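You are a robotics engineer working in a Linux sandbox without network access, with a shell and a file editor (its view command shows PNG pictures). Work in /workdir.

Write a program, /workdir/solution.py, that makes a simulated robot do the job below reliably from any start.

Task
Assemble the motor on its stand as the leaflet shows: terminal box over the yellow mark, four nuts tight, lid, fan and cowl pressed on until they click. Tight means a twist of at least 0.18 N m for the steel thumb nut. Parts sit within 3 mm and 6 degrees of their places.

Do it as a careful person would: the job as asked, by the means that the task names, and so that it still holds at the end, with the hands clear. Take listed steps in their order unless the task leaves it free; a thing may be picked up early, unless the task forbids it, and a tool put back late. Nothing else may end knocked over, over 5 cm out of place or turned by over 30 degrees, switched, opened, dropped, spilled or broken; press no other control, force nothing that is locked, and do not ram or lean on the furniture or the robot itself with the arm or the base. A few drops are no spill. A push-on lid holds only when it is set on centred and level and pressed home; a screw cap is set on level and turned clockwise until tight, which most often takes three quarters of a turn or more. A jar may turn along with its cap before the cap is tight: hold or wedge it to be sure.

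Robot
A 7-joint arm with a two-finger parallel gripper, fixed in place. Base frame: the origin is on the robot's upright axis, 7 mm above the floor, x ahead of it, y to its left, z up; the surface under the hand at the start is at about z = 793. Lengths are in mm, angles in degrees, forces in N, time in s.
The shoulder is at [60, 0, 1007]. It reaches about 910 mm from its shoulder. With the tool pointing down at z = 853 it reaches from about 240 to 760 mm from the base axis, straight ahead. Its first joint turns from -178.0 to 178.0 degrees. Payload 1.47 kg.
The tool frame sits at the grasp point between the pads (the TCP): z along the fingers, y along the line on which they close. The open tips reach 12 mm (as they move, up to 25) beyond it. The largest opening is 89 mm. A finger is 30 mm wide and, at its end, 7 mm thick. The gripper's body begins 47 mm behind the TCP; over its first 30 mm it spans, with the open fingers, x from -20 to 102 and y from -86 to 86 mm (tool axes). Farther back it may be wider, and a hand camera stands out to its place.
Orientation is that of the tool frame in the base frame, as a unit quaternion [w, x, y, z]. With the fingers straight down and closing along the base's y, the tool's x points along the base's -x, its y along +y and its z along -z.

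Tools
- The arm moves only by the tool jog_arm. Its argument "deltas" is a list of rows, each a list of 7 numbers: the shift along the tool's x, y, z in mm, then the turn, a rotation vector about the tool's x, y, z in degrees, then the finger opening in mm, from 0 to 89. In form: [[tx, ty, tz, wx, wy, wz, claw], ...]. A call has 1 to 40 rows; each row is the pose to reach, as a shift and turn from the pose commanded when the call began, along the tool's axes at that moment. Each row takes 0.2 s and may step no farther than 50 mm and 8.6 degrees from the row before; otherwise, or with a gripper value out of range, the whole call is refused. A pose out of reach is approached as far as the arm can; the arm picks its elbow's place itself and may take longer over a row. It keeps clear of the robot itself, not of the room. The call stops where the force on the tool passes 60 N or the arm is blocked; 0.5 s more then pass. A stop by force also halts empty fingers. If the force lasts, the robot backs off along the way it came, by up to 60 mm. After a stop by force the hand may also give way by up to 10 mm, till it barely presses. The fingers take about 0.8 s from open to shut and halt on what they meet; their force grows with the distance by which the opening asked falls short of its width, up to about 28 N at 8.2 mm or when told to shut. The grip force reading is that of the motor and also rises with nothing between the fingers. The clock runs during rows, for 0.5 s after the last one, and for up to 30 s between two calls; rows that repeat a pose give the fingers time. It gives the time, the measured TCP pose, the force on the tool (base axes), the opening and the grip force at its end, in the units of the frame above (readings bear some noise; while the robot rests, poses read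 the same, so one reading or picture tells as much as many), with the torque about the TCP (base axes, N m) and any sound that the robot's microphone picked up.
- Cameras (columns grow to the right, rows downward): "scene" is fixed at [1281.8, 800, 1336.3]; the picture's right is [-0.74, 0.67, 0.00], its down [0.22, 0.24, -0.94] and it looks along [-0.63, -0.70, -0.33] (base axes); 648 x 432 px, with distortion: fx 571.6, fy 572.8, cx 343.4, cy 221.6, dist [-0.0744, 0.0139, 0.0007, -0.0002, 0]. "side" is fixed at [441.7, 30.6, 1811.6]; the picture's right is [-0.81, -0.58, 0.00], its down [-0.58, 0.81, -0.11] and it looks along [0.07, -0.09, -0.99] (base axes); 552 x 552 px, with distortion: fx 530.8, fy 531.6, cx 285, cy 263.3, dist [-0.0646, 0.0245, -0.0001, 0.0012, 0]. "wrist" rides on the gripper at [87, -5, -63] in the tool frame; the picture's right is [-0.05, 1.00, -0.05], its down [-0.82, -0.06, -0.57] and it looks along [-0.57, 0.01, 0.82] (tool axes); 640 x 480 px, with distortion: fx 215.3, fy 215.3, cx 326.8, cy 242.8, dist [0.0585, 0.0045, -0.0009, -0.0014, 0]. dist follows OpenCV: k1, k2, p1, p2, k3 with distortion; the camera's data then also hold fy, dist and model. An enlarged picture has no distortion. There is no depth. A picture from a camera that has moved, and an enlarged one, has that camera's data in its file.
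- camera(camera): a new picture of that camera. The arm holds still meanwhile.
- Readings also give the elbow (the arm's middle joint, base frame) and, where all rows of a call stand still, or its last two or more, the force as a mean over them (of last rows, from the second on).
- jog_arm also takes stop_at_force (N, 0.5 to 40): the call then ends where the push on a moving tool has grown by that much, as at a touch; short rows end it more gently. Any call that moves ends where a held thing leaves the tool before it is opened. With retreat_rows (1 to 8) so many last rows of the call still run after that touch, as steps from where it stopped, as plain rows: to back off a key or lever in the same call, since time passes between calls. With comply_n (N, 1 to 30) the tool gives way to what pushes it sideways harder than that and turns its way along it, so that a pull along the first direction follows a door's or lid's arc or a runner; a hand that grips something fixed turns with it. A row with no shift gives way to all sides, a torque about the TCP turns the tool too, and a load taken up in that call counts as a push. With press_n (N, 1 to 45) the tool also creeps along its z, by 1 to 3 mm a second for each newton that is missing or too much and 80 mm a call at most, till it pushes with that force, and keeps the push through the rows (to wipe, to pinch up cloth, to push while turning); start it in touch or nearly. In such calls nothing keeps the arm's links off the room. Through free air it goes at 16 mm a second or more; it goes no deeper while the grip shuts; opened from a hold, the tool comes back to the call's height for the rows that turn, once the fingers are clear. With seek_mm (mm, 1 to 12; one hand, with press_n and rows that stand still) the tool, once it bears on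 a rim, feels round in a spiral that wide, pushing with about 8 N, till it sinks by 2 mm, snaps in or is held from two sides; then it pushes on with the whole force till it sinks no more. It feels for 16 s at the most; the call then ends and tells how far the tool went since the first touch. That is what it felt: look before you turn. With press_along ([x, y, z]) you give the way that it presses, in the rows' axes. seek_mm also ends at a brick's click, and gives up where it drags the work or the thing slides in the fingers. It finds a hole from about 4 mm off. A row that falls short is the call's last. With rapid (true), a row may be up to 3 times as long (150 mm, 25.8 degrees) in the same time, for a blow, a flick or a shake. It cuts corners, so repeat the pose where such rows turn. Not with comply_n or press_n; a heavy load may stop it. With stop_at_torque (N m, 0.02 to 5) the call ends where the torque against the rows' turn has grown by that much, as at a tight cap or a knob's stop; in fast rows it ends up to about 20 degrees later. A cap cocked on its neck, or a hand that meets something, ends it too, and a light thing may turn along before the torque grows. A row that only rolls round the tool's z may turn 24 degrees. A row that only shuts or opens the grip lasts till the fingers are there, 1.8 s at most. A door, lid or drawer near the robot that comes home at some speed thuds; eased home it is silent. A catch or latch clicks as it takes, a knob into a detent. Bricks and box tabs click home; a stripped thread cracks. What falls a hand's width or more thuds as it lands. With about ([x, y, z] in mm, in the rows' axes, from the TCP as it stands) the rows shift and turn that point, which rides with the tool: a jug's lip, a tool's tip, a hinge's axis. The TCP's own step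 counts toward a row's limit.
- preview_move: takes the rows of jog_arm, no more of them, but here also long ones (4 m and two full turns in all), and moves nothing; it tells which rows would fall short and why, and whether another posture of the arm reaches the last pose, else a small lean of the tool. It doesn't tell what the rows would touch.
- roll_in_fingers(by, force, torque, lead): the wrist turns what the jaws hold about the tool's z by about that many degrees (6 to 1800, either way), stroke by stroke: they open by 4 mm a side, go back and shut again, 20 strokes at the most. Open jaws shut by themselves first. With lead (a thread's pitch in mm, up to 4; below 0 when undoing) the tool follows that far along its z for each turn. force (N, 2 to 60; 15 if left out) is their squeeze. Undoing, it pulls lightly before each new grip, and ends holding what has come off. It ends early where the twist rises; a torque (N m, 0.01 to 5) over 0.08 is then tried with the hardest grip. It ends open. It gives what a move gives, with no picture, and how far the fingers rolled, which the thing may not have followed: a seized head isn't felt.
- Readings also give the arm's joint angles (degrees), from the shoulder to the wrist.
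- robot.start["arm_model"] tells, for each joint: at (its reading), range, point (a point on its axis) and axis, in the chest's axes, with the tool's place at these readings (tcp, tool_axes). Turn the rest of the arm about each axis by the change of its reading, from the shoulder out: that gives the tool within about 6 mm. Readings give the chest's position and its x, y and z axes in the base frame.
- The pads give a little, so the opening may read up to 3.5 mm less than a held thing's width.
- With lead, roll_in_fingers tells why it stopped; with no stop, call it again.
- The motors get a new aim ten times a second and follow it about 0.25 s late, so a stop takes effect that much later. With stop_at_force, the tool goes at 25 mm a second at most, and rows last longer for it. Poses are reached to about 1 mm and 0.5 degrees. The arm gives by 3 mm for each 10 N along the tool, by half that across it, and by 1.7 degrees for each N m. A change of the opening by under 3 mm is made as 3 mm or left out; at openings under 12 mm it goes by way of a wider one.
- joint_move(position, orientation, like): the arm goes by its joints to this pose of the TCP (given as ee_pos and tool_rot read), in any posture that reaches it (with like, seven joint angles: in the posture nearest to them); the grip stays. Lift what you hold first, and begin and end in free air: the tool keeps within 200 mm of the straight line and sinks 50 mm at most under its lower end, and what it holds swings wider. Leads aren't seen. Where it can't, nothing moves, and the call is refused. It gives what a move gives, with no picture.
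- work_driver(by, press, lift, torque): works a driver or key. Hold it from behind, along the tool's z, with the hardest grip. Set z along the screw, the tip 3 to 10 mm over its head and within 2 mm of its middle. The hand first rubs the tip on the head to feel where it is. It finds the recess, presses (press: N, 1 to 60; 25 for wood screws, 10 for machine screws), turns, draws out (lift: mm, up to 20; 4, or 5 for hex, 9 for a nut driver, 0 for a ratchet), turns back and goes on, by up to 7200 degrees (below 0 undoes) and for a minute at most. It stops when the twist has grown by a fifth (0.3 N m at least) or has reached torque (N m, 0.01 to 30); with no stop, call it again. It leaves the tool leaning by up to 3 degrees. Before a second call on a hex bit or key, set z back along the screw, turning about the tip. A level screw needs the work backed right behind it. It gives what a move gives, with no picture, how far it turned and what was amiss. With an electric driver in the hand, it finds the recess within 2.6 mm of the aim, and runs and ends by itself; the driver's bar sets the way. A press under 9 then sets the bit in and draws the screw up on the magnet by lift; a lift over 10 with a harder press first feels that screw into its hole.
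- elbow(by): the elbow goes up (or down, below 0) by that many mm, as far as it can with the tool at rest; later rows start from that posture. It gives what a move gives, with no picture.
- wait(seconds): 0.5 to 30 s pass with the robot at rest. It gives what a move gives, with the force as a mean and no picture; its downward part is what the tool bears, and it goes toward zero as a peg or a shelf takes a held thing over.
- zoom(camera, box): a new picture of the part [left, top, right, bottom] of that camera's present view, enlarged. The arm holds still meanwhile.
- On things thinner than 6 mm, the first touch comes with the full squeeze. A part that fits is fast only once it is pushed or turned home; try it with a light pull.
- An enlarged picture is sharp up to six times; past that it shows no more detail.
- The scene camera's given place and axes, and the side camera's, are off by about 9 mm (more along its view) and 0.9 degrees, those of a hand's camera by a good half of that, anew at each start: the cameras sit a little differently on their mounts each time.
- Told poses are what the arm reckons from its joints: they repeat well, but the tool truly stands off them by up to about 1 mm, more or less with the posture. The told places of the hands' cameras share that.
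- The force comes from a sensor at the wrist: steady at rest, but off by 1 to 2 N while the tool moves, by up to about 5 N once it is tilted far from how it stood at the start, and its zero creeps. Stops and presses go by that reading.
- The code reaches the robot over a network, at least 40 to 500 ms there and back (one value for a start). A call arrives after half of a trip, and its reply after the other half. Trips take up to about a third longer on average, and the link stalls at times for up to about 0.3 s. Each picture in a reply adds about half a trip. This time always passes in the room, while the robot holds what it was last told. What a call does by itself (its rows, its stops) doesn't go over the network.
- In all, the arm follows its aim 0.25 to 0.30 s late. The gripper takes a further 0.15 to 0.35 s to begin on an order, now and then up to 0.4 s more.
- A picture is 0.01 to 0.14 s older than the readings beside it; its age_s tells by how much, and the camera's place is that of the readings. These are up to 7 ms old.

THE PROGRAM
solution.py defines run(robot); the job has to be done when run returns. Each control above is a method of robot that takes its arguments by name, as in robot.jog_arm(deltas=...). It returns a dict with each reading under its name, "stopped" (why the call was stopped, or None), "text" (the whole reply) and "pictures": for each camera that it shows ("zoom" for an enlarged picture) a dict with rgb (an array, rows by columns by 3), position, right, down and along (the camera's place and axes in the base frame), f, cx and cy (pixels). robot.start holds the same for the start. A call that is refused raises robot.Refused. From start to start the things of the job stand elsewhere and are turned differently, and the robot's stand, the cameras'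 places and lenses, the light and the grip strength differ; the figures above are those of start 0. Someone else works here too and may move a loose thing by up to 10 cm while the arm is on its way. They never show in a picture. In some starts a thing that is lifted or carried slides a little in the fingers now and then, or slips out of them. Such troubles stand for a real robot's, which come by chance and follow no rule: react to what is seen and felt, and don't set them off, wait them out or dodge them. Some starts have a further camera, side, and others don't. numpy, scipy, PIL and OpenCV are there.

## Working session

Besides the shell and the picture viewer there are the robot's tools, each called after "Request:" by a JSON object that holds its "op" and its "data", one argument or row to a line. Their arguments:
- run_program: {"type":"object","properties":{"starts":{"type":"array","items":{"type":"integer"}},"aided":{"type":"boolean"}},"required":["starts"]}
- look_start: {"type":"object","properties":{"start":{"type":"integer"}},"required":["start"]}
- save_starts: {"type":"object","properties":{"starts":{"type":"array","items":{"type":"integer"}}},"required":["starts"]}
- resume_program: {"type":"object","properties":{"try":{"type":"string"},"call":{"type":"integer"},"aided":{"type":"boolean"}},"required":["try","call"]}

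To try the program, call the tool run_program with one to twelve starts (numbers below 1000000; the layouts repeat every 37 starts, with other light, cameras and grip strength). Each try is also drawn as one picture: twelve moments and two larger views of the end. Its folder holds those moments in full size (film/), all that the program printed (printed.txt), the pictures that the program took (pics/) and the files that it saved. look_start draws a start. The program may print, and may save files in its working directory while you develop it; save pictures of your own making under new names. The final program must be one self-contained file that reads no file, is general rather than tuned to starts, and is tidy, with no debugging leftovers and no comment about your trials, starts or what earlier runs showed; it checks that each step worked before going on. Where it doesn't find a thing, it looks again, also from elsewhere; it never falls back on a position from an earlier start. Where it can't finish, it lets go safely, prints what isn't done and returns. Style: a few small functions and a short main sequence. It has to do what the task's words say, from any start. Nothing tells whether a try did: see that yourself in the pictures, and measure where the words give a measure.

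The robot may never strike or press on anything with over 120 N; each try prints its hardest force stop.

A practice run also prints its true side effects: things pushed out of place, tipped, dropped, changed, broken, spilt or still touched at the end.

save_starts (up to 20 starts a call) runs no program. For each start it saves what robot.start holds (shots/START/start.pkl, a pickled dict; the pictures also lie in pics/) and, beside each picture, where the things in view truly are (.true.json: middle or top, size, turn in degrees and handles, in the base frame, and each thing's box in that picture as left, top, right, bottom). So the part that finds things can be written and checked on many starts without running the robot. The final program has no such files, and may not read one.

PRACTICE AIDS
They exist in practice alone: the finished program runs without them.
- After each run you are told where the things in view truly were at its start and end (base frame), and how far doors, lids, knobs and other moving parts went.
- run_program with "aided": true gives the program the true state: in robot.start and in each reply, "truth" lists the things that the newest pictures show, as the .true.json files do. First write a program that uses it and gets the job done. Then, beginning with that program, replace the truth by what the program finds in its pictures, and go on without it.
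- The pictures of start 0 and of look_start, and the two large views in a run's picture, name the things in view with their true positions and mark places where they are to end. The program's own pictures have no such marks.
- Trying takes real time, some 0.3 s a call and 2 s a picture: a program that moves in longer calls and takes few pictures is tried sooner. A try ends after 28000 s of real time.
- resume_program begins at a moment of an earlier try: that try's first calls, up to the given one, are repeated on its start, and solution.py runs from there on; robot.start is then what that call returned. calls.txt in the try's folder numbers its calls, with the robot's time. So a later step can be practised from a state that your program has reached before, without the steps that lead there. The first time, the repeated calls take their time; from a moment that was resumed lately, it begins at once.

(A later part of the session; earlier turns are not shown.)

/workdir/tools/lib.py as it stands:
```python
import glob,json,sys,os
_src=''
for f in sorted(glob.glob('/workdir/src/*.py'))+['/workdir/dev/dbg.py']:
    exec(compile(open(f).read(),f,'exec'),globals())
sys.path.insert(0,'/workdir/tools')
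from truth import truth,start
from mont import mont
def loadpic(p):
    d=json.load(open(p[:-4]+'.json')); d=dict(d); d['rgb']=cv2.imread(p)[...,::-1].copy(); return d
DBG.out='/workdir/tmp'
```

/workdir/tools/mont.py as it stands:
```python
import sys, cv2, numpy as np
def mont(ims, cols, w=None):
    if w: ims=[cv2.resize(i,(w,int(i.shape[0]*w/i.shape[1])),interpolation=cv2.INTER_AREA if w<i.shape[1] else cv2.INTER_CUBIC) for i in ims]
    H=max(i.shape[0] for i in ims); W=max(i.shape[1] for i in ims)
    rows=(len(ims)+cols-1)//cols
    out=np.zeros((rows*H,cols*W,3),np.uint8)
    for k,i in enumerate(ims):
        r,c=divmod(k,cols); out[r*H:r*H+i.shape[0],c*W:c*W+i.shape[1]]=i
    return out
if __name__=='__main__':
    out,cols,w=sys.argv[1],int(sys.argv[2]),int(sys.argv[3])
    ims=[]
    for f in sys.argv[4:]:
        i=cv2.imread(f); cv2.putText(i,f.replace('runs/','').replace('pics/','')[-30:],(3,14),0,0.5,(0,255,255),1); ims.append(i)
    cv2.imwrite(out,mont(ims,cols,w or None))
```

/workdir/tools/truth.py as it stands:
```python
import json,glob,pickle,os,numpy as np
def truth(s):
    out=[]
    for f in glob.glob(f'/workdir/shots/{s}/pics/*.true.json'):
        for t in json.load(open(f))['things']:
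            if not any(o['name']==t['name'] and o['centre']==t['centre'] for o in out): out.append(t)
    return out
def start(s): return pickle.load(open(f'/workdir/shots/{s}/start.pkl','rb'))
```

```bash
cd /workdir && ls runs/053_start135 runs/053_start135/pics | head -20; ls runs/053_start135/pics | tail -22; tail -14 runs/053_start135/calls.txt | cut -c1-220; cat tools/build.sh; cat tools/insp.py
```

```text
runs/053_start135:
calls.txt
film
film.png
pics
printed.txt
solution.py

runs/053_start135/pics:
000_scene.json
000_scene.png
000_side.json
000_side.png
000_wrist.json
000_wrist.png
001_wrist.json
001_wrist.png
004_zoom.json
004_zoom.png
007_zoom.json
186_zoom.json
186_zoom.png
188_zoom.json
188_zoom.png
191_zoom.json
191_zoom.png
194_zoom.json
194_zoom.png
196_zoom.json
196_zoom.png
198_zoom.json
198_zoom.png
203_zoom.json
203_zoom.png
206_zoom.json
206_zoom.png
208_zoom.json
208_zoom.png
210_zoom.json
210_zoom.png
213_zoom.json
213_zoom.png
171 458.3 s joint_move
172 462.5 s jog_arm
173 462.6 s zoom
174 464.4 s jog_arm
175 469.1 s jog_arm
176 469.1 s zoom
177 471.8 s jog_arm
178 471.9 s zoom
179 474.5 s jog_arm
180 474.6 s zoom
181 491.7 s jog_arm
182 491.8 s zoom
183 493.6 s jog_arm
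184 494.8 s jog_arm
#!/bin/bash
# usage: build.sh [LAST] [RESUME] [MAXT]
cd /workdir; { for f in src/*.py dev/dbg.py; do cat $f; echo; echo; done; echo "LAST=${1:-99}; RESUME='$2'; MAXT=${3:-8}"; } > solution.py; python3 -m py_compile solution.py
exec(open('/workdir/tools/lib.py').read())
SH={s.name:s for s in [*KIT,STAND]}
DBG.quiet=1
def loadi(p):
    d=pickle.load(open('/workdir/runs/'+p+'.pkl','rb')); T=lambda L:[Thing(SH[n],*r) for n,*r in L]
    b=Bench(T(d['motor'])[0]); b.motor,b.loose,b.used=T(d['motor']),T(d['loose']),d['used']
    return T(d['thing'])[0],b,[View(p,c,Thing(hand(89),h)) for p,c,h in d['views']]
def rings(t,views,rs,zs,n=8):
    out=[]; SL=[v.slopes(max(1.2,0.4*v.scale_at(t.middle))) for v in views]
    for side in (1,-1):
      res=[]
      for tone,nm in ((LIGHT,'LIGHT'),(DARK,'DARK'),(ANY,'ANY'),(BLUE,'BLUE'),(NOT_BLUE,'NOT_BLUE')):
        for r in rs:
            e=np.float32(ring(r,0,tone,side=side,count=48)); P=np.array([t.pose@shift(z=z) for z in zs])
            sc=np.mean([likeness(v,s,inverse(v.pose)@P,e) for v,s in zip(views,SL)],axis=0)
            res+=[(s-0.06*(nm=='ANY'),r,z,nm) for s,z in zip(sc,zs)]
      res.sort(reverse=True); keep=[]
      for s,r,z,nm in res:
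        if all(abs(r-k[1])>0.8+0.3*abs(z-k[2]) for k in keep): keep.append((s,r,z,nm))
        if len(keep)>=n: break
      print('side',side,' '.join('(%.1f,%.1f,%s %.2f)'%(r,z,nm,s) for s,r,z,nm in keep))
def draw(t,views,name,screens=()):
    F=[]
    for k,v in enumerate(views):
        im=v.picture['rgb'][...,::-1].copy()
        for _,e in sights_of(t,t.edges,[v],screens):
            for u in trace(v,inverse(v.pose)@t.pose,e)[0]: cv2.circle(im,(int(u.real*16),int(u.imag*16)),12,(0,255,0),-1,cv2.LINE_AA,4)
        c=v.project(t.middle); r=int(t.shape.radius*v.scale_at(t.middle)*1.1)
        im=cv2.getRectSubPix(im,(2*r,2*r),(c.real,c.imag)); F.append('/workdir/tmp/%s%d.png'%(name,k)); cv2.imwrite(F[-1],cv2.resize(im,(400,400),interpolation=cv2.INTER_CUBIC))
    return F
def runviews(run,a,b,V0):
    import re
    c=inverse(V0.told)@V0.pose; m=inverse(V0.told)@V0.carrier.pose; out=[]
    C=[int(l.split()[0]) for l in open('/workdir/runs/%s/trace.txt'%run) if ' zoom ' in l]
    for n,p in zip(C,sorted(glob.glob('/workdir/runs/%s/pics/*_zoom.png'%run),key=lambda p:int(os.path.basename(p).split('_')[0]))):
        if a<=n<=b:
            d=loadpic(p); out.append(View(d,c,Thing(hand(89),camera_pose(d)@m)))
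    return out
```

```bash
cd /workdir && cat src/30_vision.py src/45_eye.py
```

```text
# ---------------------------------------------------------------- pictures

def camera_pose(picture):
    axes = np.column_stack([picture["right"], picture["down"], picture["along"]])
    return motion([*picture["position"], *Rotation.from_matrix(axes).as_rotvec(degrees=True)])


class View:
    """An undistorted picture, with its camera and the hand that carries it."""

    def __init__(self, picture, correction, carrier):
        self.told = camera_pose(picture)
        self.pose = self.told @ correction
        self.focal, self.centre = picture["f"], complex(picture["cx"], picture["cy"])
        self.tones = np.log(picture["rgb"].astype(np.float32) + 20) @ CHANNELS.T
        self.carrier = carrier
        self.picture = picture  #DBG

    def project(self, points):
        """Pixels as complex numbers: column + i row."""
        seen = carry(inverse(self.pose), points)
        return (seen[..., 0] + 1j * seen[..., 1]) / np.maximum(seen[..., 2], 1) * self.focal + self.centre

    def shows(self, pixels, margin=2):
        rows, columns = self.tones.shape[:2]
        return ((pixels.real >= margin) & (pixels.real < columns - 1 - margin)
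                & (pixels.imag >= margin) & (pixels.imag < rows - 1 - margin))

    def scale_at(self, point):
        """Pixels to the mm."""
        return self.focal / max(carry(inverse(self.pose), point)[2], 30)

    def slopes(self, blur):
        """The gradient of each channel as a complex number, levelling off at 1 on a clear edge."""
        smooth = cv2.GaussianBlur(self.tones, (0, 0), blur)
        slope = with_strongest(cv2.Sobel(smooth, -1, 1, 0) + 1j * cv2.Sobel(smooth, -1, 0, 1)) * np.float32(blur / 8)
        return slope / (np.abs(slope) + np.float32(0.02))

    def shows_steel_at(self, points):
        """Whether the picture is neither dark nor red there."""
        usual = np.percentile(self.tones[::8, ::8], 75, axis=(0, 1))
        light, red, _ = sample(self.tones, self.project([points]))[0].mean(axis=0) - usual
        return light > -0.85 and red < 0.06

    def hides(self, points, screens):
        lens = self.pose[:3, 3]
        return hidden_from(lens, points, screens) | hidden_from(lens, points, [self.carrier], housing=50)


def with_strongest(channels):
    strongest = np.take_along_axis(channels, np.abs(channels).argmax(axis=-1)[..., None], axis=-1)
    return np.concatenate([channels, strongest], axis=-1)


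def hidden_from(lens, points, screens, housing=0):
    """Which points lie behind one of the screening things."""
    steps = np.r_[0.8, 1.6, np.arange(2.5, 40, 1.5), np.arange(40, 500, 3.0)]
    lengths = np.maximum(norm(lens - points) - housing, 1)
    steps = np.minimum(steps[steps < lengths.max()], lengths[:, None])
    rays = points[:, None] + unit(lens - points)[:, None] * steps[..., None]
    hidden = np.zeros(rays.shape[:2], bool)
    for thing in screens:
        near = norm(rays - thing.middle) < thing.shape.radius
        if near.any():
            hidden[near] |= thing.distance_to(rays[near]) < -0.35
    return hidden.any(axis=1)


def sample(image, pixels):
    return cv2.remap(image, pixels.real.astype(np.float32), pixels.imag.astype(np.float32), cv2.INTER_LINEAR,
                     borderMode=cv2.BORDER_REPLICATE)


def trace(view, poses, edges):
    """Pixels, inward normals and visibility of the edges, for poses in the camera's frame."""
    axes = np.swapaxes(poses[..., :3, :3], -1, -2)
    points = edges[:, 0:3] @ axes + poses[..., None, :3, 3]
    tangents, sides, rods = edges[:, 3:6] @ axes, edges[:, 6:9] @ axes, edges[:, 9:10]
    if rods.any():
        toward = np.sum(points * tangents, -1, keepdims=True) * tangents - points
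        lean = np.minimum(rods / (norm(toward)[..., None] + 1e-6), 1)
        toward = unit(toward)
        points = points + rods * (lean * toward + np.sqrt(1 - lean ** 2) * np.cross(tangents, toward))
    flat = (points[..., 0] + 1j * points[..., 1]) / np.maximum(points[..., 2], 1)
    along = tangents[..., 0] + 1j * tangents[..., 1] - flat * tangents[..., 2]
    pixels = flat * view.focal + view.centre
    facing = np.sum(sides * points, -1) <= 0
    if edges[:, 12].any():
        grazing = np.abs(edges[:, 12]) * (0.3 - 0.6 * norm(edges[:, 6:9])) * points[..., 2]
        facing &= edges[:, 12] * np.sum(axes[..., 2:, :] * points, -1) <= -grazing
    return pixels, -1j * along / (np.abs(along) + 1e-9), facing, points


def sights_of(thing, edges, views, screens):
    """Pairs of a view and those of the thing's edges that it shows."""
    sights = []
    for view in views:
        pixels, _, facing, points = trace(view, inverse(view.pose) @ thing.pose, edges)
        shown = facing & view.shows(pixels)
        if shown.any():
            shown[shown] = ~view.hides(carry(view.pose, points[shown]), [thing, *screens])
        sights += [(view, edges[shown])] * int(shown.sum() >= 8)
    return sights


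def nearest_edges(view, pixels, normals, edges, span):
    """The best edge of the picture within span pixels along each normal, and how clear it is (0 to 1)."""
    offsets = np.linspace(-1, 1, 25)
    gap = max(0.8, span / 10)
    smooth = cv2.GaussianBlur(view.tones, (0, 0), gap)
    line = pixels[:, None] + normals[:, None] * offsets * span
    rows = np.arange(len(edges))
    rise = sum(way * sample(smooth, line + normals[:, None] * (way * gap + aside))
               for way, aside in product((1, -1), (-2j, 0, 2j)))
    rise = with_strongest(rise)[rows, :, edges[:, 10].astype(int)] / 3
    rise = np.where(edges[:, 11:12] == 0, np.abs(rise), np.maximum(rise * edges[:, 11:12], 0))
    before, here, after = rise[:, :-2], rise[:, 1:-1], rise[:, 2:]
    clear = np.where((here >= before) & (here > after), here ** 2 / (here ** 2 + 0.02 ** 2), 0)
    best = (clear * here ** 0.3 * (1 - 0.6 * offsets[1:-1] ** 2)).argmax(axis=1)
    before, here, after = before[rows, best], here[rows, best], after[rows, best]
    between = np.clip((after - before) / (2 * (2 * here - before - after) + 1e-9), -0.5, 0.5)
    return line[rows, best + 1] + normals * between * span / 12, clear[rows, best]


def adjust(sights, relative, values, spread, spans):
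    """Changes the values until relative(values, view), a pose in the camera, puts the edges on those of the views.

    spread tells how far each value is likely to be from 0, and spans how far to look for edges in each round.
    """
    values, spread, free = np.array(values, float), np.array(spread, float), np.flatnonzero(spread)
    for span in spans if sights else ():
        misses, slopes, weights = [], [], []
        for view, edges in sights:
            pixels, normals, _, points = trace(view, relative(values, view), edges)
            scale = view.focal / max(np.median(points[:, 2]), 30)
            found, clear = nearest_edges(view, pixels, normals, edges, max(span * scale, 2))
            nudged = [trace(view, relative(values + 0.01 * np.eye(len(values))[k], view), edges)[0] for k in free]
            slopes.append(((np.array(nudged) - pixels) / normals).real.T / 0.01 / scale)
            misses.append(((found - pixels) / normals).real / scale)
            weights.append(clear)
        miss, slope, clear = np.concatenate(misses), np.concatenate(slopes), np.concatenate(weights)
        step, slack = np.zeros(len(free)), max(span / 4, 0.4 / scale)
        for widen in (3, 2, 1, 1, 1):
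            weight = clear / (1 + ((miss - slope @ step) / (slack * widen)) ** 2) ** 2 / (2 * slack) ** 2
            step = np.linalg.solve(slope.T @ (slope * weight[:, None]) + np.diag(spread[free] ** -2),
                                   slope.T @ (weight * miss) - values[free] / spread[free] ** 2)
        values[free] += step
    return values


def likeness(view, slopes, poses, edges):
    """For each pose in the camera's frame, how well the edges agree with the picture's slopes (up to 1)."""
    scores = []
    for batch in np.array_split(poses.astype(np.float32), len(poses) * len(edges) // 20000 + 1):
        pixels, normals, facing, _ = trace(view, batch, edges)
        shown = view.shows(pixels) & facing
        pixels = (pixels + np.complex64(0.5 + 0.5j)) * shown
        slope = slopes[pixels.imag.astype(int), pixels.real.astype(int), edges[:, 10].astype(int)] * normals.conj()
        across = np.where(edges[:, 11] == 0, np.abs(slope.real), slope.real * edges[:, 11])
        scores.append(np.sum((across - 0.7 * np.abs(slope.imag)) * shown, axis=1) / np.maximum(facing.sum(axis=1), 1))
    return np.concatenate(scores)


def agreement(sights, poses, middle, blur):
    """For each pose, the sum of the likeness of all edges in sight, in pictures blurred by so many mm."""
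    total = np.zeros(len(poses))
    for view, edges in sights:
        slopes = view.slopes(max(1.2, blur * view.scale_at(middle)))
        total += len(edges) * likeness(view, slopes, inverse(view.pose) @ poses, edges)
    return total


def evidence(thing, edges, views, screens):
    """How clearly the views show these edges of the thing; a mere glimpse of them counts for less."""
    sights, glimpse = sights_of(thing, edges, views, screens), 0.3 * min(len(edges), len(thing.shape.bold))
    counts = {view: glimpse for view in views
              if view.shows(view.project(thing.middle)) and not view.hides(thing.middle[None], screens)[0]}
    counts |= {view: max(len(shown), counts.get(view, 0)) for view, shown in sights}
    total = agreement(sights, thing.pose[None], thing.middle, 0.4)[0]
    return float(total / max(sum(counts.values()), glimpse) / thing.clarity)


def fit(thing, views, screens=(), axes=np.eye(3)):
    """The thing where the views show it, within its play along and about the axes."""
    pivot = shift(*thing.middle)
    pivot[:3, :3] = axes
    rest, play, dice = inverse(pivot) @ thing.pose, np.array(thing.play, float), np.random.default_rng(0)
    sights, best = sights_of(thing, thing.edges, views, screens), np.zeros((1, 6))
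    for share in (1.0, 0.35, 0.15, 0.07):
        tries = best[dice.integers(len(best), size=700)] + share * dice.normal(size=(700, 6)) * (play > 0.5)
        blur = 0.4 + 0.25 * share * play[:3].max()
        scores = agreement(sights, pivot @ motion(tries * play) @ rest, thing.middle, blur)
        best = tries[np.argsort(0.5 * norm(tries) ** 2 - scores)[:12]]
    found = replace(thing, pose=pivot @ motion(best[0] * play) @ rest)
    sights = sights_of(found, np.r_[thing.edges, thing.shape.fine], views, screens)
    six = adjust(sights, lambda values, view: inverse(view.pose) @ pivot @ motion(values) @ rest,
                 best[0] * play, play, (2, 1.5, 1.5, 1, 0.7, 0.7))
    found = replace(thing, pose=pivot @ motion(six) @ rest)
    found.score = evidence(found, thing.edges, views, screens)
    DBG.fit(found, views, screens)  #DBG
    return found


def by_its_mark(stand, views):
    """The stand in that quarter turn which has the yellow mark where the views show it, scored by the mark alone."""
    ways = [replace(stand, pose=stand.pose @ turn(z=yaw)) for yaw in range(0, 360, 90)]
    return best_first(replace(way, score=evidence(way, seen_from((0, MARK)), views, [])) for way in ways)[0]


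def calibrate(stand, views):
    """The stand and the correction to the camera's told pose that fit all views together."""
    correction = np.eye(4)
    for spans in ((14, 14, 10, 10, 7), (7, 5, 4, 3, 2), (2, 1.5, 1), (2, 1.5, 1, 0.7, 0.7)):
        values = adjust(sights_of(stand, STAND.bold, views, []),
                        lambda guess, view: inverse(view.pose @ motion(guess[6:])) @ stand.pose @ motion(guess[:6]),
                        np.zeros(12), [20, 20, 20, 0, 0, 10, 5, 5, 5, 0.7, 0.7, 0.7], spans)
        correction = correction @ motion(values[6:])
        for view in views:
            view.pose = view.told @ correction
        stand = by_its_mark(Thing(STAND, stand.pose @ motion(values[:6]), FIRM), views)
    DBG.log('mark', stand.score)  #DBG
    stand.score = min(stand.score, evidence(stand, STAND.bold, views, []))
    DBG.fit(stand, views, [])  #DBG
    return stand, correction
class Eye:
    """The wrist camera."""

    def __init__(self, robot, arm):
        self.robot, self.arm = robot, arm
        self.lens = robot.camera(camera="wrist")["pictures"]["wrist"]
        self.mount = inverse(arm.pose) @ camera_pose(self.lens)
        self.correction = np.eye(4)

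    def post(self, point, height, lean=15.0, aside=0.0):
        """A pose of the tool that has the camera about this high over a point, which the fingers leave in sight."""
        tool = tool_at(point, [aside, -lean, 0])
        sight = carry(turn(y=-17), UP) * height + self.mount[:3, 3]
        for _ in range(3):
            tool = within_reach(shift(*point - carry(tool, sight)) @ tool)
        return tool

    def view(self, point, radius):
        """An enlarged picture of what lies within the radius of a point."""
        seen = carry(inverse(self.arm.pose @ self.mount @ self.correction), point)
        depth, focal, size = max(seen[2], 30), self.lens["f"], np.array(self.lens["rgb"].shape[1::-1])
        flat = seen[:2] / depth
        half = size * min(0.5, radius * focal * norm(seen) / depth ** 2 / size[1])
        pixel = flat * (1 + self.lens.get("dist", [0])[0] * flat @ flat) * focal + [self.lens["cx"], self.lens["cy"]]
        pixel = np.clip(pixel, half, size - half)
        reply = self.robot.zoom(camera="wrist", box=[int(value) for value in np.r_[pixel - half, pixel + half]])
        return View(reply["pictures"]["zoom"], self.correction, Thing(hand(round(self.arm.opening)), self.arm.pose))
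```

```bash
cd /workdir && P=runs/053_start135/pics; python3 tools/mont.py tmp/m.png 3 500 $P/198_zoom.png $P/203_zoom.png $P/206_zoom.png $P/208_zoom.png $P/210_zoom.png $P/213_zoom.png; cat src/38_bench.py; tools/build.sh 4 "" 3; sed -n 1,80p dev/dbg.py | cut -c1-200
```

```text
# ---------------------------------------------------------------- what is on the bench

KIT = {LEAFLET: 1, STATOR: 1, SHIELD: 1, COWL: 1, BEARING: 2, LID: 1, BOARD: 1, FAN: 1, HOLDER: 1, ROTOR: 1, NUT: 4}
LYING = shift(z=18.5) @ turn(y=90) @ shift(z=-66)
LEANING = [shift(z=5 + 66 * np.cos(np.radians(lean))) @ turn(y=lean) @ shift(z=-66) for lean in range(0, 80, 14)]
RESTS = {LEAFLET: turn(x=60), ROTOR: LYING}
TUMBLES = {NUT: [(47, 0), (90, 0), (180, 0)], BEARING: [(90, 0)], BOARD: [(90, 0), (0, 90), (155, 0)],
           LID: [(90, 0), (0, 90), (180, 0)], FAN: [(147, 0), (180, 0)], COWL: [(90, 0), (180, 0)],
           SHIELD: [(180, 0)], STATOR: [(0, 90), (0, -90), (-90, 0)]}
HINTED, SEEN, SURE = 0.35, 0.45, 0.62


def rests_of(shape):
    """The ways in which a shape may lie, the usual one first."""
    others = LEANING if shape is ROTOR else [shape.resting(turn(*tilt)) for tilt in TUMBLES.get(shape, ())]
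    return [RESTS.get(shape, np.eye(4)), *others]


def right_way_round(rotor, views, screens):
    """The rotor or its reverse, whichever has the ends of its shaft where the views show them."""
    reverse = replace(rotor, pose=rotor.pose @ about([0, 0, 66], turn(x=180)))
    DBG.log('ends', [round(evidence(way, ROTOR.fine, views, screens), 2) for way in (rotor, reverse)])  #DBG
    return max(rotor, reverse, key=lambda way: evidence(way, ROTOR.fine, views, screens))


class Bench:
    """The stand with the parts put on it (motor), and the other things round it (loose)."""

    def __init__(self, stand):
        self.level, self.motor, self.loose = stand.pose[2, 3], [stand], []
        self.used, self.suspects = [stand.middle[:2]], []

    def others(self, *left_out):
        return [thing for thing in self.motor + self.loose if thing not in left_out]

    def skin(self, *left_out):
        return np.concatenate([thing.skin for thing in self.others(*left_out)])

    def all_of(self, shape):
        return [thing for thing in self.others() if thing.shape is shape]

    def missing(self, shape):
        return KIT[shape] - len(self.all_of(shape))

    def has_room(self, thing):
        if norm((thing.middle - SHOULDER)[:2]) < 190 or norm(thing.middle - self.motor[0].middle) > 480:
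            return False
        gaps = np.min([other.distance_to(thing.skin) for other in self.others()], axis=0)
        apart = min(norm(other.middle - thing.middle) for other in self.others())
        return gaps.min() > -4 and np.mean(gaps < 0) < 0.25 and apart > 12

    def hunches(self, shape, rests, views, heights=(0,)):
        """Poses worth a closer look for a missing thing: the best few for each way that it may lie."""
        found = []
        for rest, height in product(rests, heights):
            hunches = best_first(hunch for view in views for hunch in candidates(
                shape, rest, view, self.level + height, KIT[shape] + 2, self.others()))
            count = 2 * self.missing(shape) + len(views) // 3 * self.missing(shape)
            found += [hunch for hunch in hunches if hunch.score > HINTED and self.has_room(hunch)][:count]
        return found

    def find(self, shape, rests, views, heights=(0,)):
        """Adds what the views show of a kind of thing, and notes what merely looks like it."""
        play = ON_TABLE if len(rests) * len(heights) == 1 else ANYHOW
        hunches = self.hunches(shape, rests, views, heights) if self.missing(shape) else []
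        DBG.found = []  #DBG
        for thing in best_first(fit(replace(hunch, play=play), views, self.others()) for hunch in hunches):
            DBG.found.append(thing)  #DBG
            if self.missing(shape) and thing.score > SURE and self.has_room(thing):
                self.loose.append(thing)
            elif thing.score > SEEN:
                self.suspects.append(thing)

    def likeliest_suspects(self, shape):
        suspects, self.suspects, kept = self.suspects, [], []
        for thing in best_first(suspects):
            if thing.shape is shape and self.has_room(thing) and all(norm(thing.middle - k.middle) > 25 for k in kept):
                kept.append(thing)
        return kept[:5]

    def make_out(self, thing, views):
        """The thing as close views show it, whichever way up it is."""
        def best_of(poses, *rivals, play=ANYHOW):
            fits = [fit(Thing(shape, pose, play), views, self.others()) for pose in poses]
            for found in fits:
                found.score -= 0.05 * max(0, self.level - found.skin[:, 2].min() - 1)
                found.score -= 0.3 * (shape is NUT and not self.has_room(found))
            DBG.log('hunches', ' '.join('%.0f:%.2f' % (angle_between(t.pose[:3, 2], UP), t.score) for t in best_first(fits)))  #DBG
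            return best_first([*fits, *rivals])[0]

        shape = thing.shape
        if thing.skin[:, 2].min() > self.level + 30:
            found = best_of(shift(z=height) @ thing.pose for height in range(0, 49, 8))
        else:
            found = best_of(hunch.pose for hunch in [thing, *self.hunches(shape, rests_of(shape), views)]
                            if norm((hunch.middle - thing.middle)[:2]) < shape.radius + 25)
        if shape is ROTOR:
            return best_of([right_way_round(found, views, self.others()).pose])
        if (180, 0) in TUMBLES[shape] or abs(found.pose[2, 2]) < 0.5:
            flips = [about(shape.middle, turn(*flip)) for flip in ((0, 0), (180, 0), (0, 180))]
            found = best_of([found.pose @ flip for flip in flips], found)
        if found.pose[2, 2] < 0.97:
            return found
        upright = best_of([shift(*found.pose[:3, 3]) @ turn(z=heading(found.pose[:3, 0]))], play=(2, 2, 2, 0, 0, 4))
        return upright if upright.score > found.score - 0.06 else found

    def update(self, views, wanted):
        """Follows the things on the table that the views show, forgets those that are gone, and seeks the wanted."""
        for thing in list(self.loose):
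            shown = sum(len(edges) for _, edges in sights_of(thing, thing.edges, views, self.others(thing)))
            if thing.shape in GRASPS and thing.play == ON_TABLE and shown > 0.35 * len(thing.shape.bold):
                found = fit(thing, views, self.others(thing))
                thing.pose, thing.score = found.pose, found.score
                if thing.score < SEEN:
                    self.loose.remove(thing)
        for shape in KIT:
            self.find(shape, rests_of(shape)[:1], views)
        for shape in wanted:
            self.find(shape, rests_of(shape)[1:], views)
        DBG.log('bench', ' '.join('%s %.2f' % (t.shape.name.split()[-1], t.score) for t in self.loose), 'missing', [s.name for s in KIT if self.missing(s)])  #DBG
        self.used += [thing.middle[:2] for thing in self.loose if thing.score > SEEN]

    def free_places(self, part):
        """Poses for the part on bare table, between places where things have been seen and within easy reach."""
        hull = cv2.convexHull(np.float32(self.used))
        spots = np.array([spot for spot in grid(self.motor[0].pose[:3, 3], 420, 12)
                          if 300 < norm((spot - SHOULDER)[:2]) < 660
                          and cv2.pointPolygonTest(hull, spot[:2], True) > 10])
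        room = np.min([other.distance_to(spots + 10 * UP) - other.middle[2] / 2 + self.level / 2
                       for other in self.others(part)], axis=0)
        merit = np.minimum(room - part.shape.radius, 30) - 0.02 * norm(spots - part.middle)
        merit -= 0.1 * np.maximum(norm((spots - SHOULDER)[:, :2]) - 560, 0)
        yaws = (60, 120, 150, -60, -120, -150) if part.shape is ROTOR else range(0, 360, 30)
        rest, places = rests_of(part.shape)[0], []
        for _ in range(4):
            spot = spots[merit.argmax()]
            places += [shift(*spot) @ turn(z=yaw + bearing_of(spot)) @ rest for yaw in yaws]
            merit[norm(spots - spot) < 50] = -np.inf
        places = [place for place in places
                  if all(other.distance_to(carry(place, part.shape.skin)).min() > 6 for other in self.others(part))]
        return [rolled for place in places for rolled in turns_of(ROTOR, place)] if part.shape is ROTOR else places
import os, pickle, time, sys
np.set_printoptions(precision=2, suppress=True, linewidth=200)
class _Dbg:
    n=0; k=0; clock=0; troubles=0; calls=0; on=True; t0=time.time(); truth=None; quiet=0; out='.'
    def log(s,*a):
        with open(s.out+'/log.txt','a') as f: print('[%d]'%s.calls,*a,file=f)
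    def fit(s,t,views,screens):
        if not s.on or s.quiet or sys._getframe(2).f_code.co_name in('<genexpr>','<listcomp>','best_of','update'): return
        s.n+=1; os.makedirs(s.out+'/fit',exist_ok=True); pose=t.pose
        s.log('fit%03d'%s.n,t.shape.name,pose[:3,3],'yaw %.1f tilt %.1f score %.2f'%(heading(pose[:3,0]),angle_between(pose[:3,2],UP),t.score),sys._getframe(2).f_code.co_name)
        for k,v in enumerate(views[-2:]):
            im=v.picture['rgb'][...,::-1].copy(); 
            for _,e in sights_of(t,np.r_[t.edges,t.shape.fine],[v],screens):
              for u in trace(v,inverse(v.pose)@pose,e)[0]: cv2.circle(im,(int(u.real*16),int(u.imag*16)),22,(0,255,0),-1,cv2.LINE_AA,4)
            cv2.imwrite(s.out+'/fit/%03d_%d_c%d.jpg'%(s.n,k,s.calls),im)
    def plan(s,what,part,choice):
        if not choice: return s.log('PLAN',what,part.shape.name,'none')
        g,p=choice; f=lambda T:'r%d att %s bend %d'%(norm((T[:3,3]-SHOULDER)[:2]),attitude_of(T).round(),posture_of(T)[2])
        s.log('PLAN',what,part.shape.name,'w',g.width,'tilt',g.tilt,'cost %.1f'%s.cost,f(part.pose@g.pose),'->',f(p@g.pose),'tip %d'%angle_between(p[:3,2],UP))
    def keep(s,thing,views,bench):
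        if s.on and s.out=='.':
            T=lambda L:[(t.shape.name,t.pose,t.play,t.score) for t in L]
            pickle.dump(dict(thing=T([thing]),motor=T(bench.motor),loose=T(bench.loose),used=bench.used,views=[(v.picture,inverse(v.told)@v.pose,v.carrier.pose) for v in views]),open('insp_c%d.pkl'%s.
    def step(s,n,a): s.log('STEP',s.k,n,[x.shape.name for x in a],'sim %d real %d'%(s.clock,time.time()-s.t0))
    def trouble(s,t,f):
        import traceback
        m='TROUBLE step %d call %d: %s <%s>'%(s.k,s.calls,str(t)[:200],' '.join(x.name for x in traceback.extract_tb(t.__traceback__)[1:])); s.log(m,f.arm.text[-200:] if f.arm.stopped else ''); print(
        if s.troubles>=MAXT: s.end(f); raise SystemExit
    def select(s,f,steps):
        if RESUME:
            d=pickle.load(open(RESUME,'rb')); SH={x.name:x for x in [*KIT,STAND]}; T=lambda L:[Thing(SH[n],*r) for n,*r in L]
            f.bench=Bench(T(d['motor'])[0]); f.bench.motor,f.bench.loose,f.bench.used,f.eye.correction,f.arm.claw,s.k=T(d['motor']),T(d['loose']),d['used'],d['c'],d['claw'],d['k']; f.surveys=1; f.home
        return steps[s.k:LAST]
    def save(s,f):
        s.k+=1; T=lambda L:[(t.shape.name,t.pose,t.play,t.score) for t in L]
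        pickle.dump(dict(motor=T(f.bench.motor),loose=T(f.bench.loose),used=f.bench.used,c=f.eye.correction,claw=f.arm.claw,k=s.k),open('st%02d_c%d.pkl'%(s.k,s.calls),'wb'))
    def end(s,f): print('steps',s.k,'sim %d real %d'%(s.clock,time.time()-s.t0)); s.log('END')
DBG=_Dbg()
_STD=('stopped','text','clock','ee_pos','tool_rot','contact_force','ft_torque','opening','grasp_force','joint angles','elbow',"joints allow a turn about the tool's z of",'chest position','chest axes',
class Spy:
    def __init__(s,r): s._r=r; s.start=r.start; s.Refused=r.Refused; s._f=open('trace.txt','w'); DBG.truth=r.start.get('truth')
    def __getattr__(s,n):
        f=getattr(s._r,n)
        def g(**kw):
            r=f(**kw); DBG.calls+=1
            if r.get('truth'): DBG.truth=r['truth']
            k={a:b for a,b in kw.items() if a!='deltas'}
            if 'deltas' in kw: k['n']=len(kw['deltas']); k['d']=np.round(kw['deltas'][-1],1).tolist()
            ex={a:str(b)[:150] for a,b in r.items() if a not in _STD}
            if 'ee_pos' in r:
                DBG.clock=r['clock']
                print(DBG.calls,n,k,'->',r['clock'],r['ee_pos'],'F',r.get('mean force',r['contact_force']),r['ft_torque'],'o',r['opening'],r['grasp_force'],[round(j) for j in r['joint angles']],ex,fil
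                ex={a:b for a,b in ex.items() if 'changed by as much' not in b and a!='stops so far'}
                if ex: DBG.log('   !',n,ex)
            else: print(DBG.calls,n,k,r['text'][:150] if n!='zoom' else '',file=s._f,flush=True)
            return r
        return g
```

View /workdir/tmp/m.png

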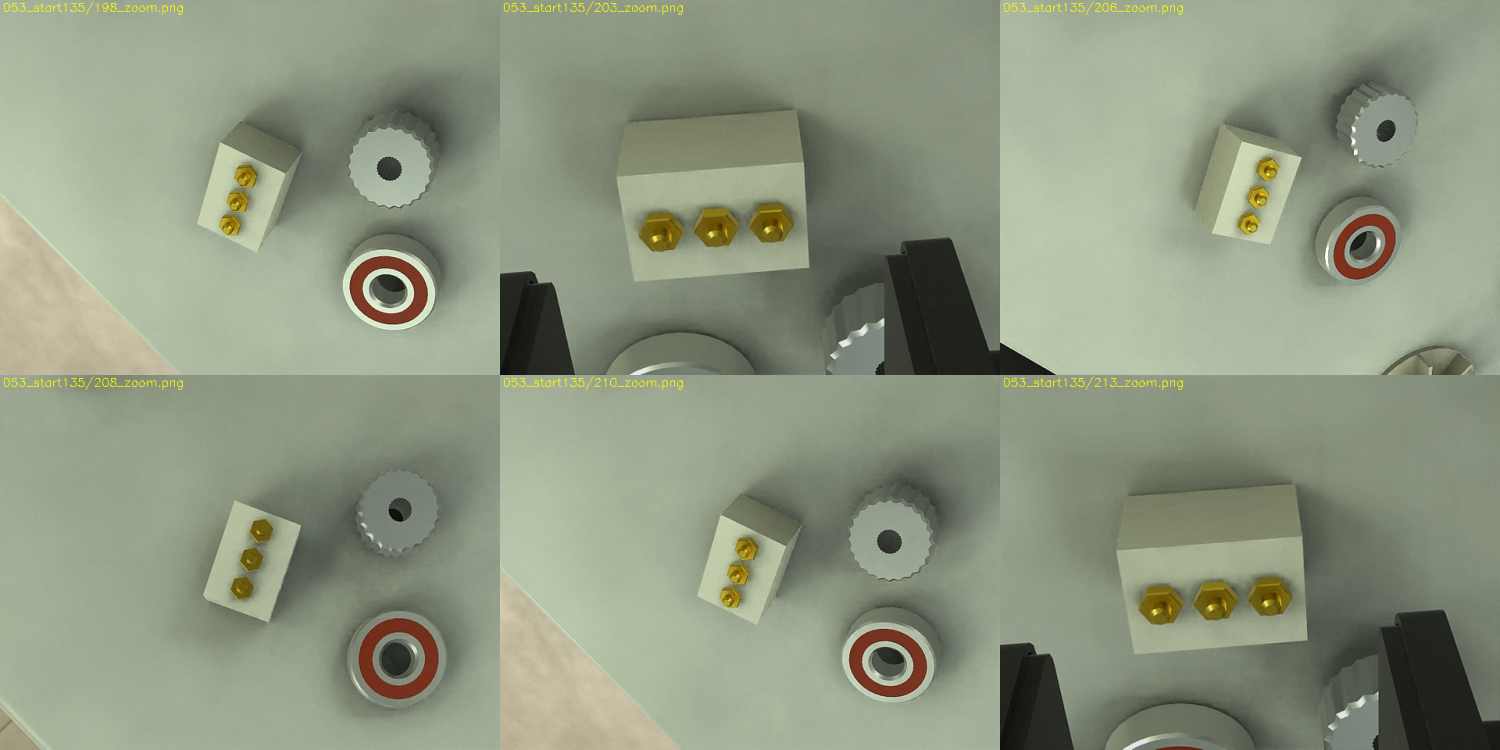

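Request:
{"op": "run_program", "data": {
  "starts": [135],
  "aided": true
}}

```text
start 135: the program ran to its end; ended at 195 s after 86 calls; force stops 0; side effects: none; picture: runs/054_start135/film.png
truly, at the start (base frame, mm): ball bearing middle [329.0, 299.0, 796.0], turned -14.0 degrees; ball bearing middle [274.0, 603.0, 796.0], turned -26.0 degrees; stator middle [440.0, 607.0, 831.0], turned -136.0 degrees; rotor middle [411.0, 506.0, 810.0], turned 59.0 degrees; end shield middle [430.0, 212.0, 801.0], turned -50.0 degrees; terminal board middle [313.0, 348.0, 802.0], turned -149.0 degrees; steel thumb nut middle [355.0, 332.0, 799.0], turned 99.0 degrees; steel thumb nut middle [329.0, 426.0, 799.0], turned -99.0 degrees; steel thumb nut middle [265.0, 99.0, 799.0], turned 57.0 degrees; steel thumb nut middle [319.0, 676.0, 799.0], turned -101.0 degrees; terminal box lid middle [293.0, 550.0, 804.0], turned 169.0 degrees; cooling fan middle [307.0, 207.0, 803.0], turned -28.0 degrees; fan cowl middle [556.0, 165.0, 811.0], turned 32.0 degrees
truly, at the end (base frame, mm): ball bearing middle [329.0, 299.0, 796.0], turned -14.0 degrees; ball bearing middle [520.0, 357.0, 847.0], turned -71.0 degrees; stator middle [511.0, 371.0, 879.0], turned -146.0 degrees; rotor middle [411.0, 506.0, 810.0], turned 59.0 degrees; end shield middle [430.0, 212.0, 801.0], turned -50.0 degrees; terminal board middle [313.0, 348.0, 802.0], turned -149.0 degrees; steel thumb nut middle [355.0, 332.0, 799.0], turned 99.0 degrees; steel thumb nut middle [329.0, 426.0, 799.0], turned -99.0 degrees; steel thumb nut middle [265.0, 99.0, 799.0], turned 57.0 degrees; steel thumb nut middle [319.0, 676.0, 799.0], turned -101.0 degrees; terminal box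 lid middle [293.0, 550.0, 804.0], turned 169.0 degrees; cooling fan middle [307.0, 207.0, 803.0], turned -28.0 degrees; fan cowl middle [556.0, 165.0, 811.0], turned 32.0 degrees; motor stand middle [521.0, 357.0, 863.0], turned -146.0 degrees; leaflet middle [761.0, 368.0, 924.0], turned -91.0 degrees
steps 4 sim 195 real 294
```

```bash
cd /workdir && grep -v 'drop\|patterns' runs/054_start135/log.txt | cut -c1-230 | head -12; tail -5 runs/054_start135/log.txt | cut -c1-200; ls runs/054_start135; tools/build.sh 5 /workdir/runs/054_start135/$(cd runs/054_start135; ls st04*) 2; tail -1 solution.py
```

```text
[1] STEP 0 get_bearings [] sim 0 real 0
[4] fit001 stand [520.74 370.32 791.2 ] yaw -145.9 tilt 0.0 score 1.14 spot_stand
[14] mark 0.9473434016393977
[14] fit002 stand [520.41 360.81 790.27] yaw -145.5 tilt 0.0 score 0.84 get_bearings
[33] bench leaflet 1.09 stator 1.09 shield 1.03 cowl 0.97 bearing 1.07 bearing 1.05 lid 0.99 board 0.96 fan 1.00 holder 1.16 rotor 0.98 nut 1.15 nut 1.03 nut 0.96 nut 0.94 missing []
[33] STEP 1 clear_stand [] sim 51 real 150
[33] STEP 2 install ['ball bearing'] sim 51 real 150
[35] bench leaflet 1.09 stator 1.09 shield 1.03 cowl 0.97 bearing 1.12 bearing 1.05 lid 1.07 board 0.96 fan 1.00 holder 1.16 rotor 1.20 nut 0.88 nut 1.03 nut 0.95 nut 0.94 missing []
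[41] hunches 1:1.11 1:1.11 1:1.10 1:1.10 88:0.09 96:-0.16
[41] hunches 0:1.11
[41] fit003 ball bearing [271.89 605.53 791.06] yaw 0.0 tilt 0.0 score 1.11 revisit
[41] sits? ball bearing [  66.38 -342.41  -50.21] tilt 0.0 yaw 0.0 score 1.11
[85] hunches 0:1.00 1:0.99 0:0.99 2:0.47 16:0.30 19:0.27 13:0.24
[85] hunches 0:0.99
[85] fit017 stator [520.64 360.84 838.6 ] yaw -145.4 tilt 0.0 score 0.99 confirm
[85] sits? stator [ 0.01 -0.03  0.33] tilt 0.0 yaw 0.3 score 0.99
[86] END
calls.txt
film
film.png
fit
insp_c41.pkl
insp_c64.pkl
insp_c85.pkl
log.txt
pics
printed.txt
solution.py
st01_c33.pkl
st02_c33.pkl
st03_c56.pkl
st04_c85.pkl
trace.txt
LAST=5; RESUME='/workdir/runs/054_start135/st04_c85.pkl'; MAXT=2
```

```bash
cd /workdir && cat tools/mark.py; cat tools/lib.py; grep -h "stand .*get_bearings" runs/0[45]*/log.txt | awk '{print $(NF-1)}' | sort | tr '\n' ' '; python3 tools/mont.py tmp/m.png 3 500 runs/054_start135/fit/001_0* runs/054_start135/fit/002_*
```

```text
exec(open('/workdir/tools/lib.py').read())
import multiprocessing as mp
cv2.setNumThreads(1); DBG.quiet=1
MOUNT=camera_pose(dict(position=[87,-5,-63],right=[-0.05,1,-0.05],down=[-0.82,-0.06,-0.57],along=[-0.57,0.01,0.82]))
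def V(p):
    d=loadpic(p); return View(d,np.eye(4),Thing(hand(89),camera_pose(d)@inverse(MOUNT)))
def job(r):
    ps=sorted(glob.glob(r+'/pics/*_zoom.png'))
    if len(ps)<8 or int(os.path.basename(ps[0])[:3])>8: return r+' skip'
    for k in range(3):
        v=V(ps[k]); st=None
        for h in candidates(STAND,np.eye(4),v,TABLE,1): st=fit(replace(h,play=(5,5,12,0,0,4)),[v])
        if st and st.score>SURE: break
    out='%s k%d spot %.2f yaw %4d |'%(r[5:],k,st.score,heading(st.pose[:3,0]))
    for yaw in (0,90):
        vs=[V(p) for p in ps[k:k+6]]; s,c=calibrate(replace(st,pose=st.pose@turn(z=yaw)),vs)
        m=[evidence(replace(s,pose=s.pose@turn(z=a)),seen_from((0,MARK)),vs,[]) for a in (0,90,180,270)]
        out+=' %s %.1f all %.2f mark %.2f/%.2f |'%(s.pose[:3,3].round(1),heading(s.pose[:3,0]),evidence(s,STAND.bold,vs,[]),m[0],max(m[1:]))
    return ' '.join(out.split())
if __name__=='__main__':
    for o in mp.Pool(2).imap(job,sys.argv[1:]): print(o,flush=True)
import glob,json,sys,os
_src=''
for f in sorted(glob.glob('/workdir/src/*.py'))+['/workdir/dev/dbg.py']:
    exec(compile(open(f).read(),f,'exec'),globals())
sys.path.insert(0,'/workdir/tools')
from truth import truth,start
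from mont import mont
def loadpic(p):
    d=json.load(open(p[:-4]+'.json')); d=dict(d); d['rgb']=cv2.imread(p)[...,::-1].copy(); return d
DBG.out='/workdir/tmp'
0.84 0.98 1.01 1.02 1.02 1.04 1.06 1.06 1.07 1.07 1.07 1.07 1.08 1.08 1.08 1.09 1.09 1.10 1.10 1.10 1.10 1.10 1.10 1.10 1.11 1.11 1.11 1.11 1.11 1.11 1.11 1.12 1.12 1.12 1.12 1.13 1.13 1.13 1.13 1.14 1.14 1.14 1.14 1.14 1.14 1.14 1.15 1.15 1.15 1.15 1.15 1.16 1.16 1.16 1.16 1.17 1.17 1.17 1.18 1.18 1.18 1.19 1.22 
```

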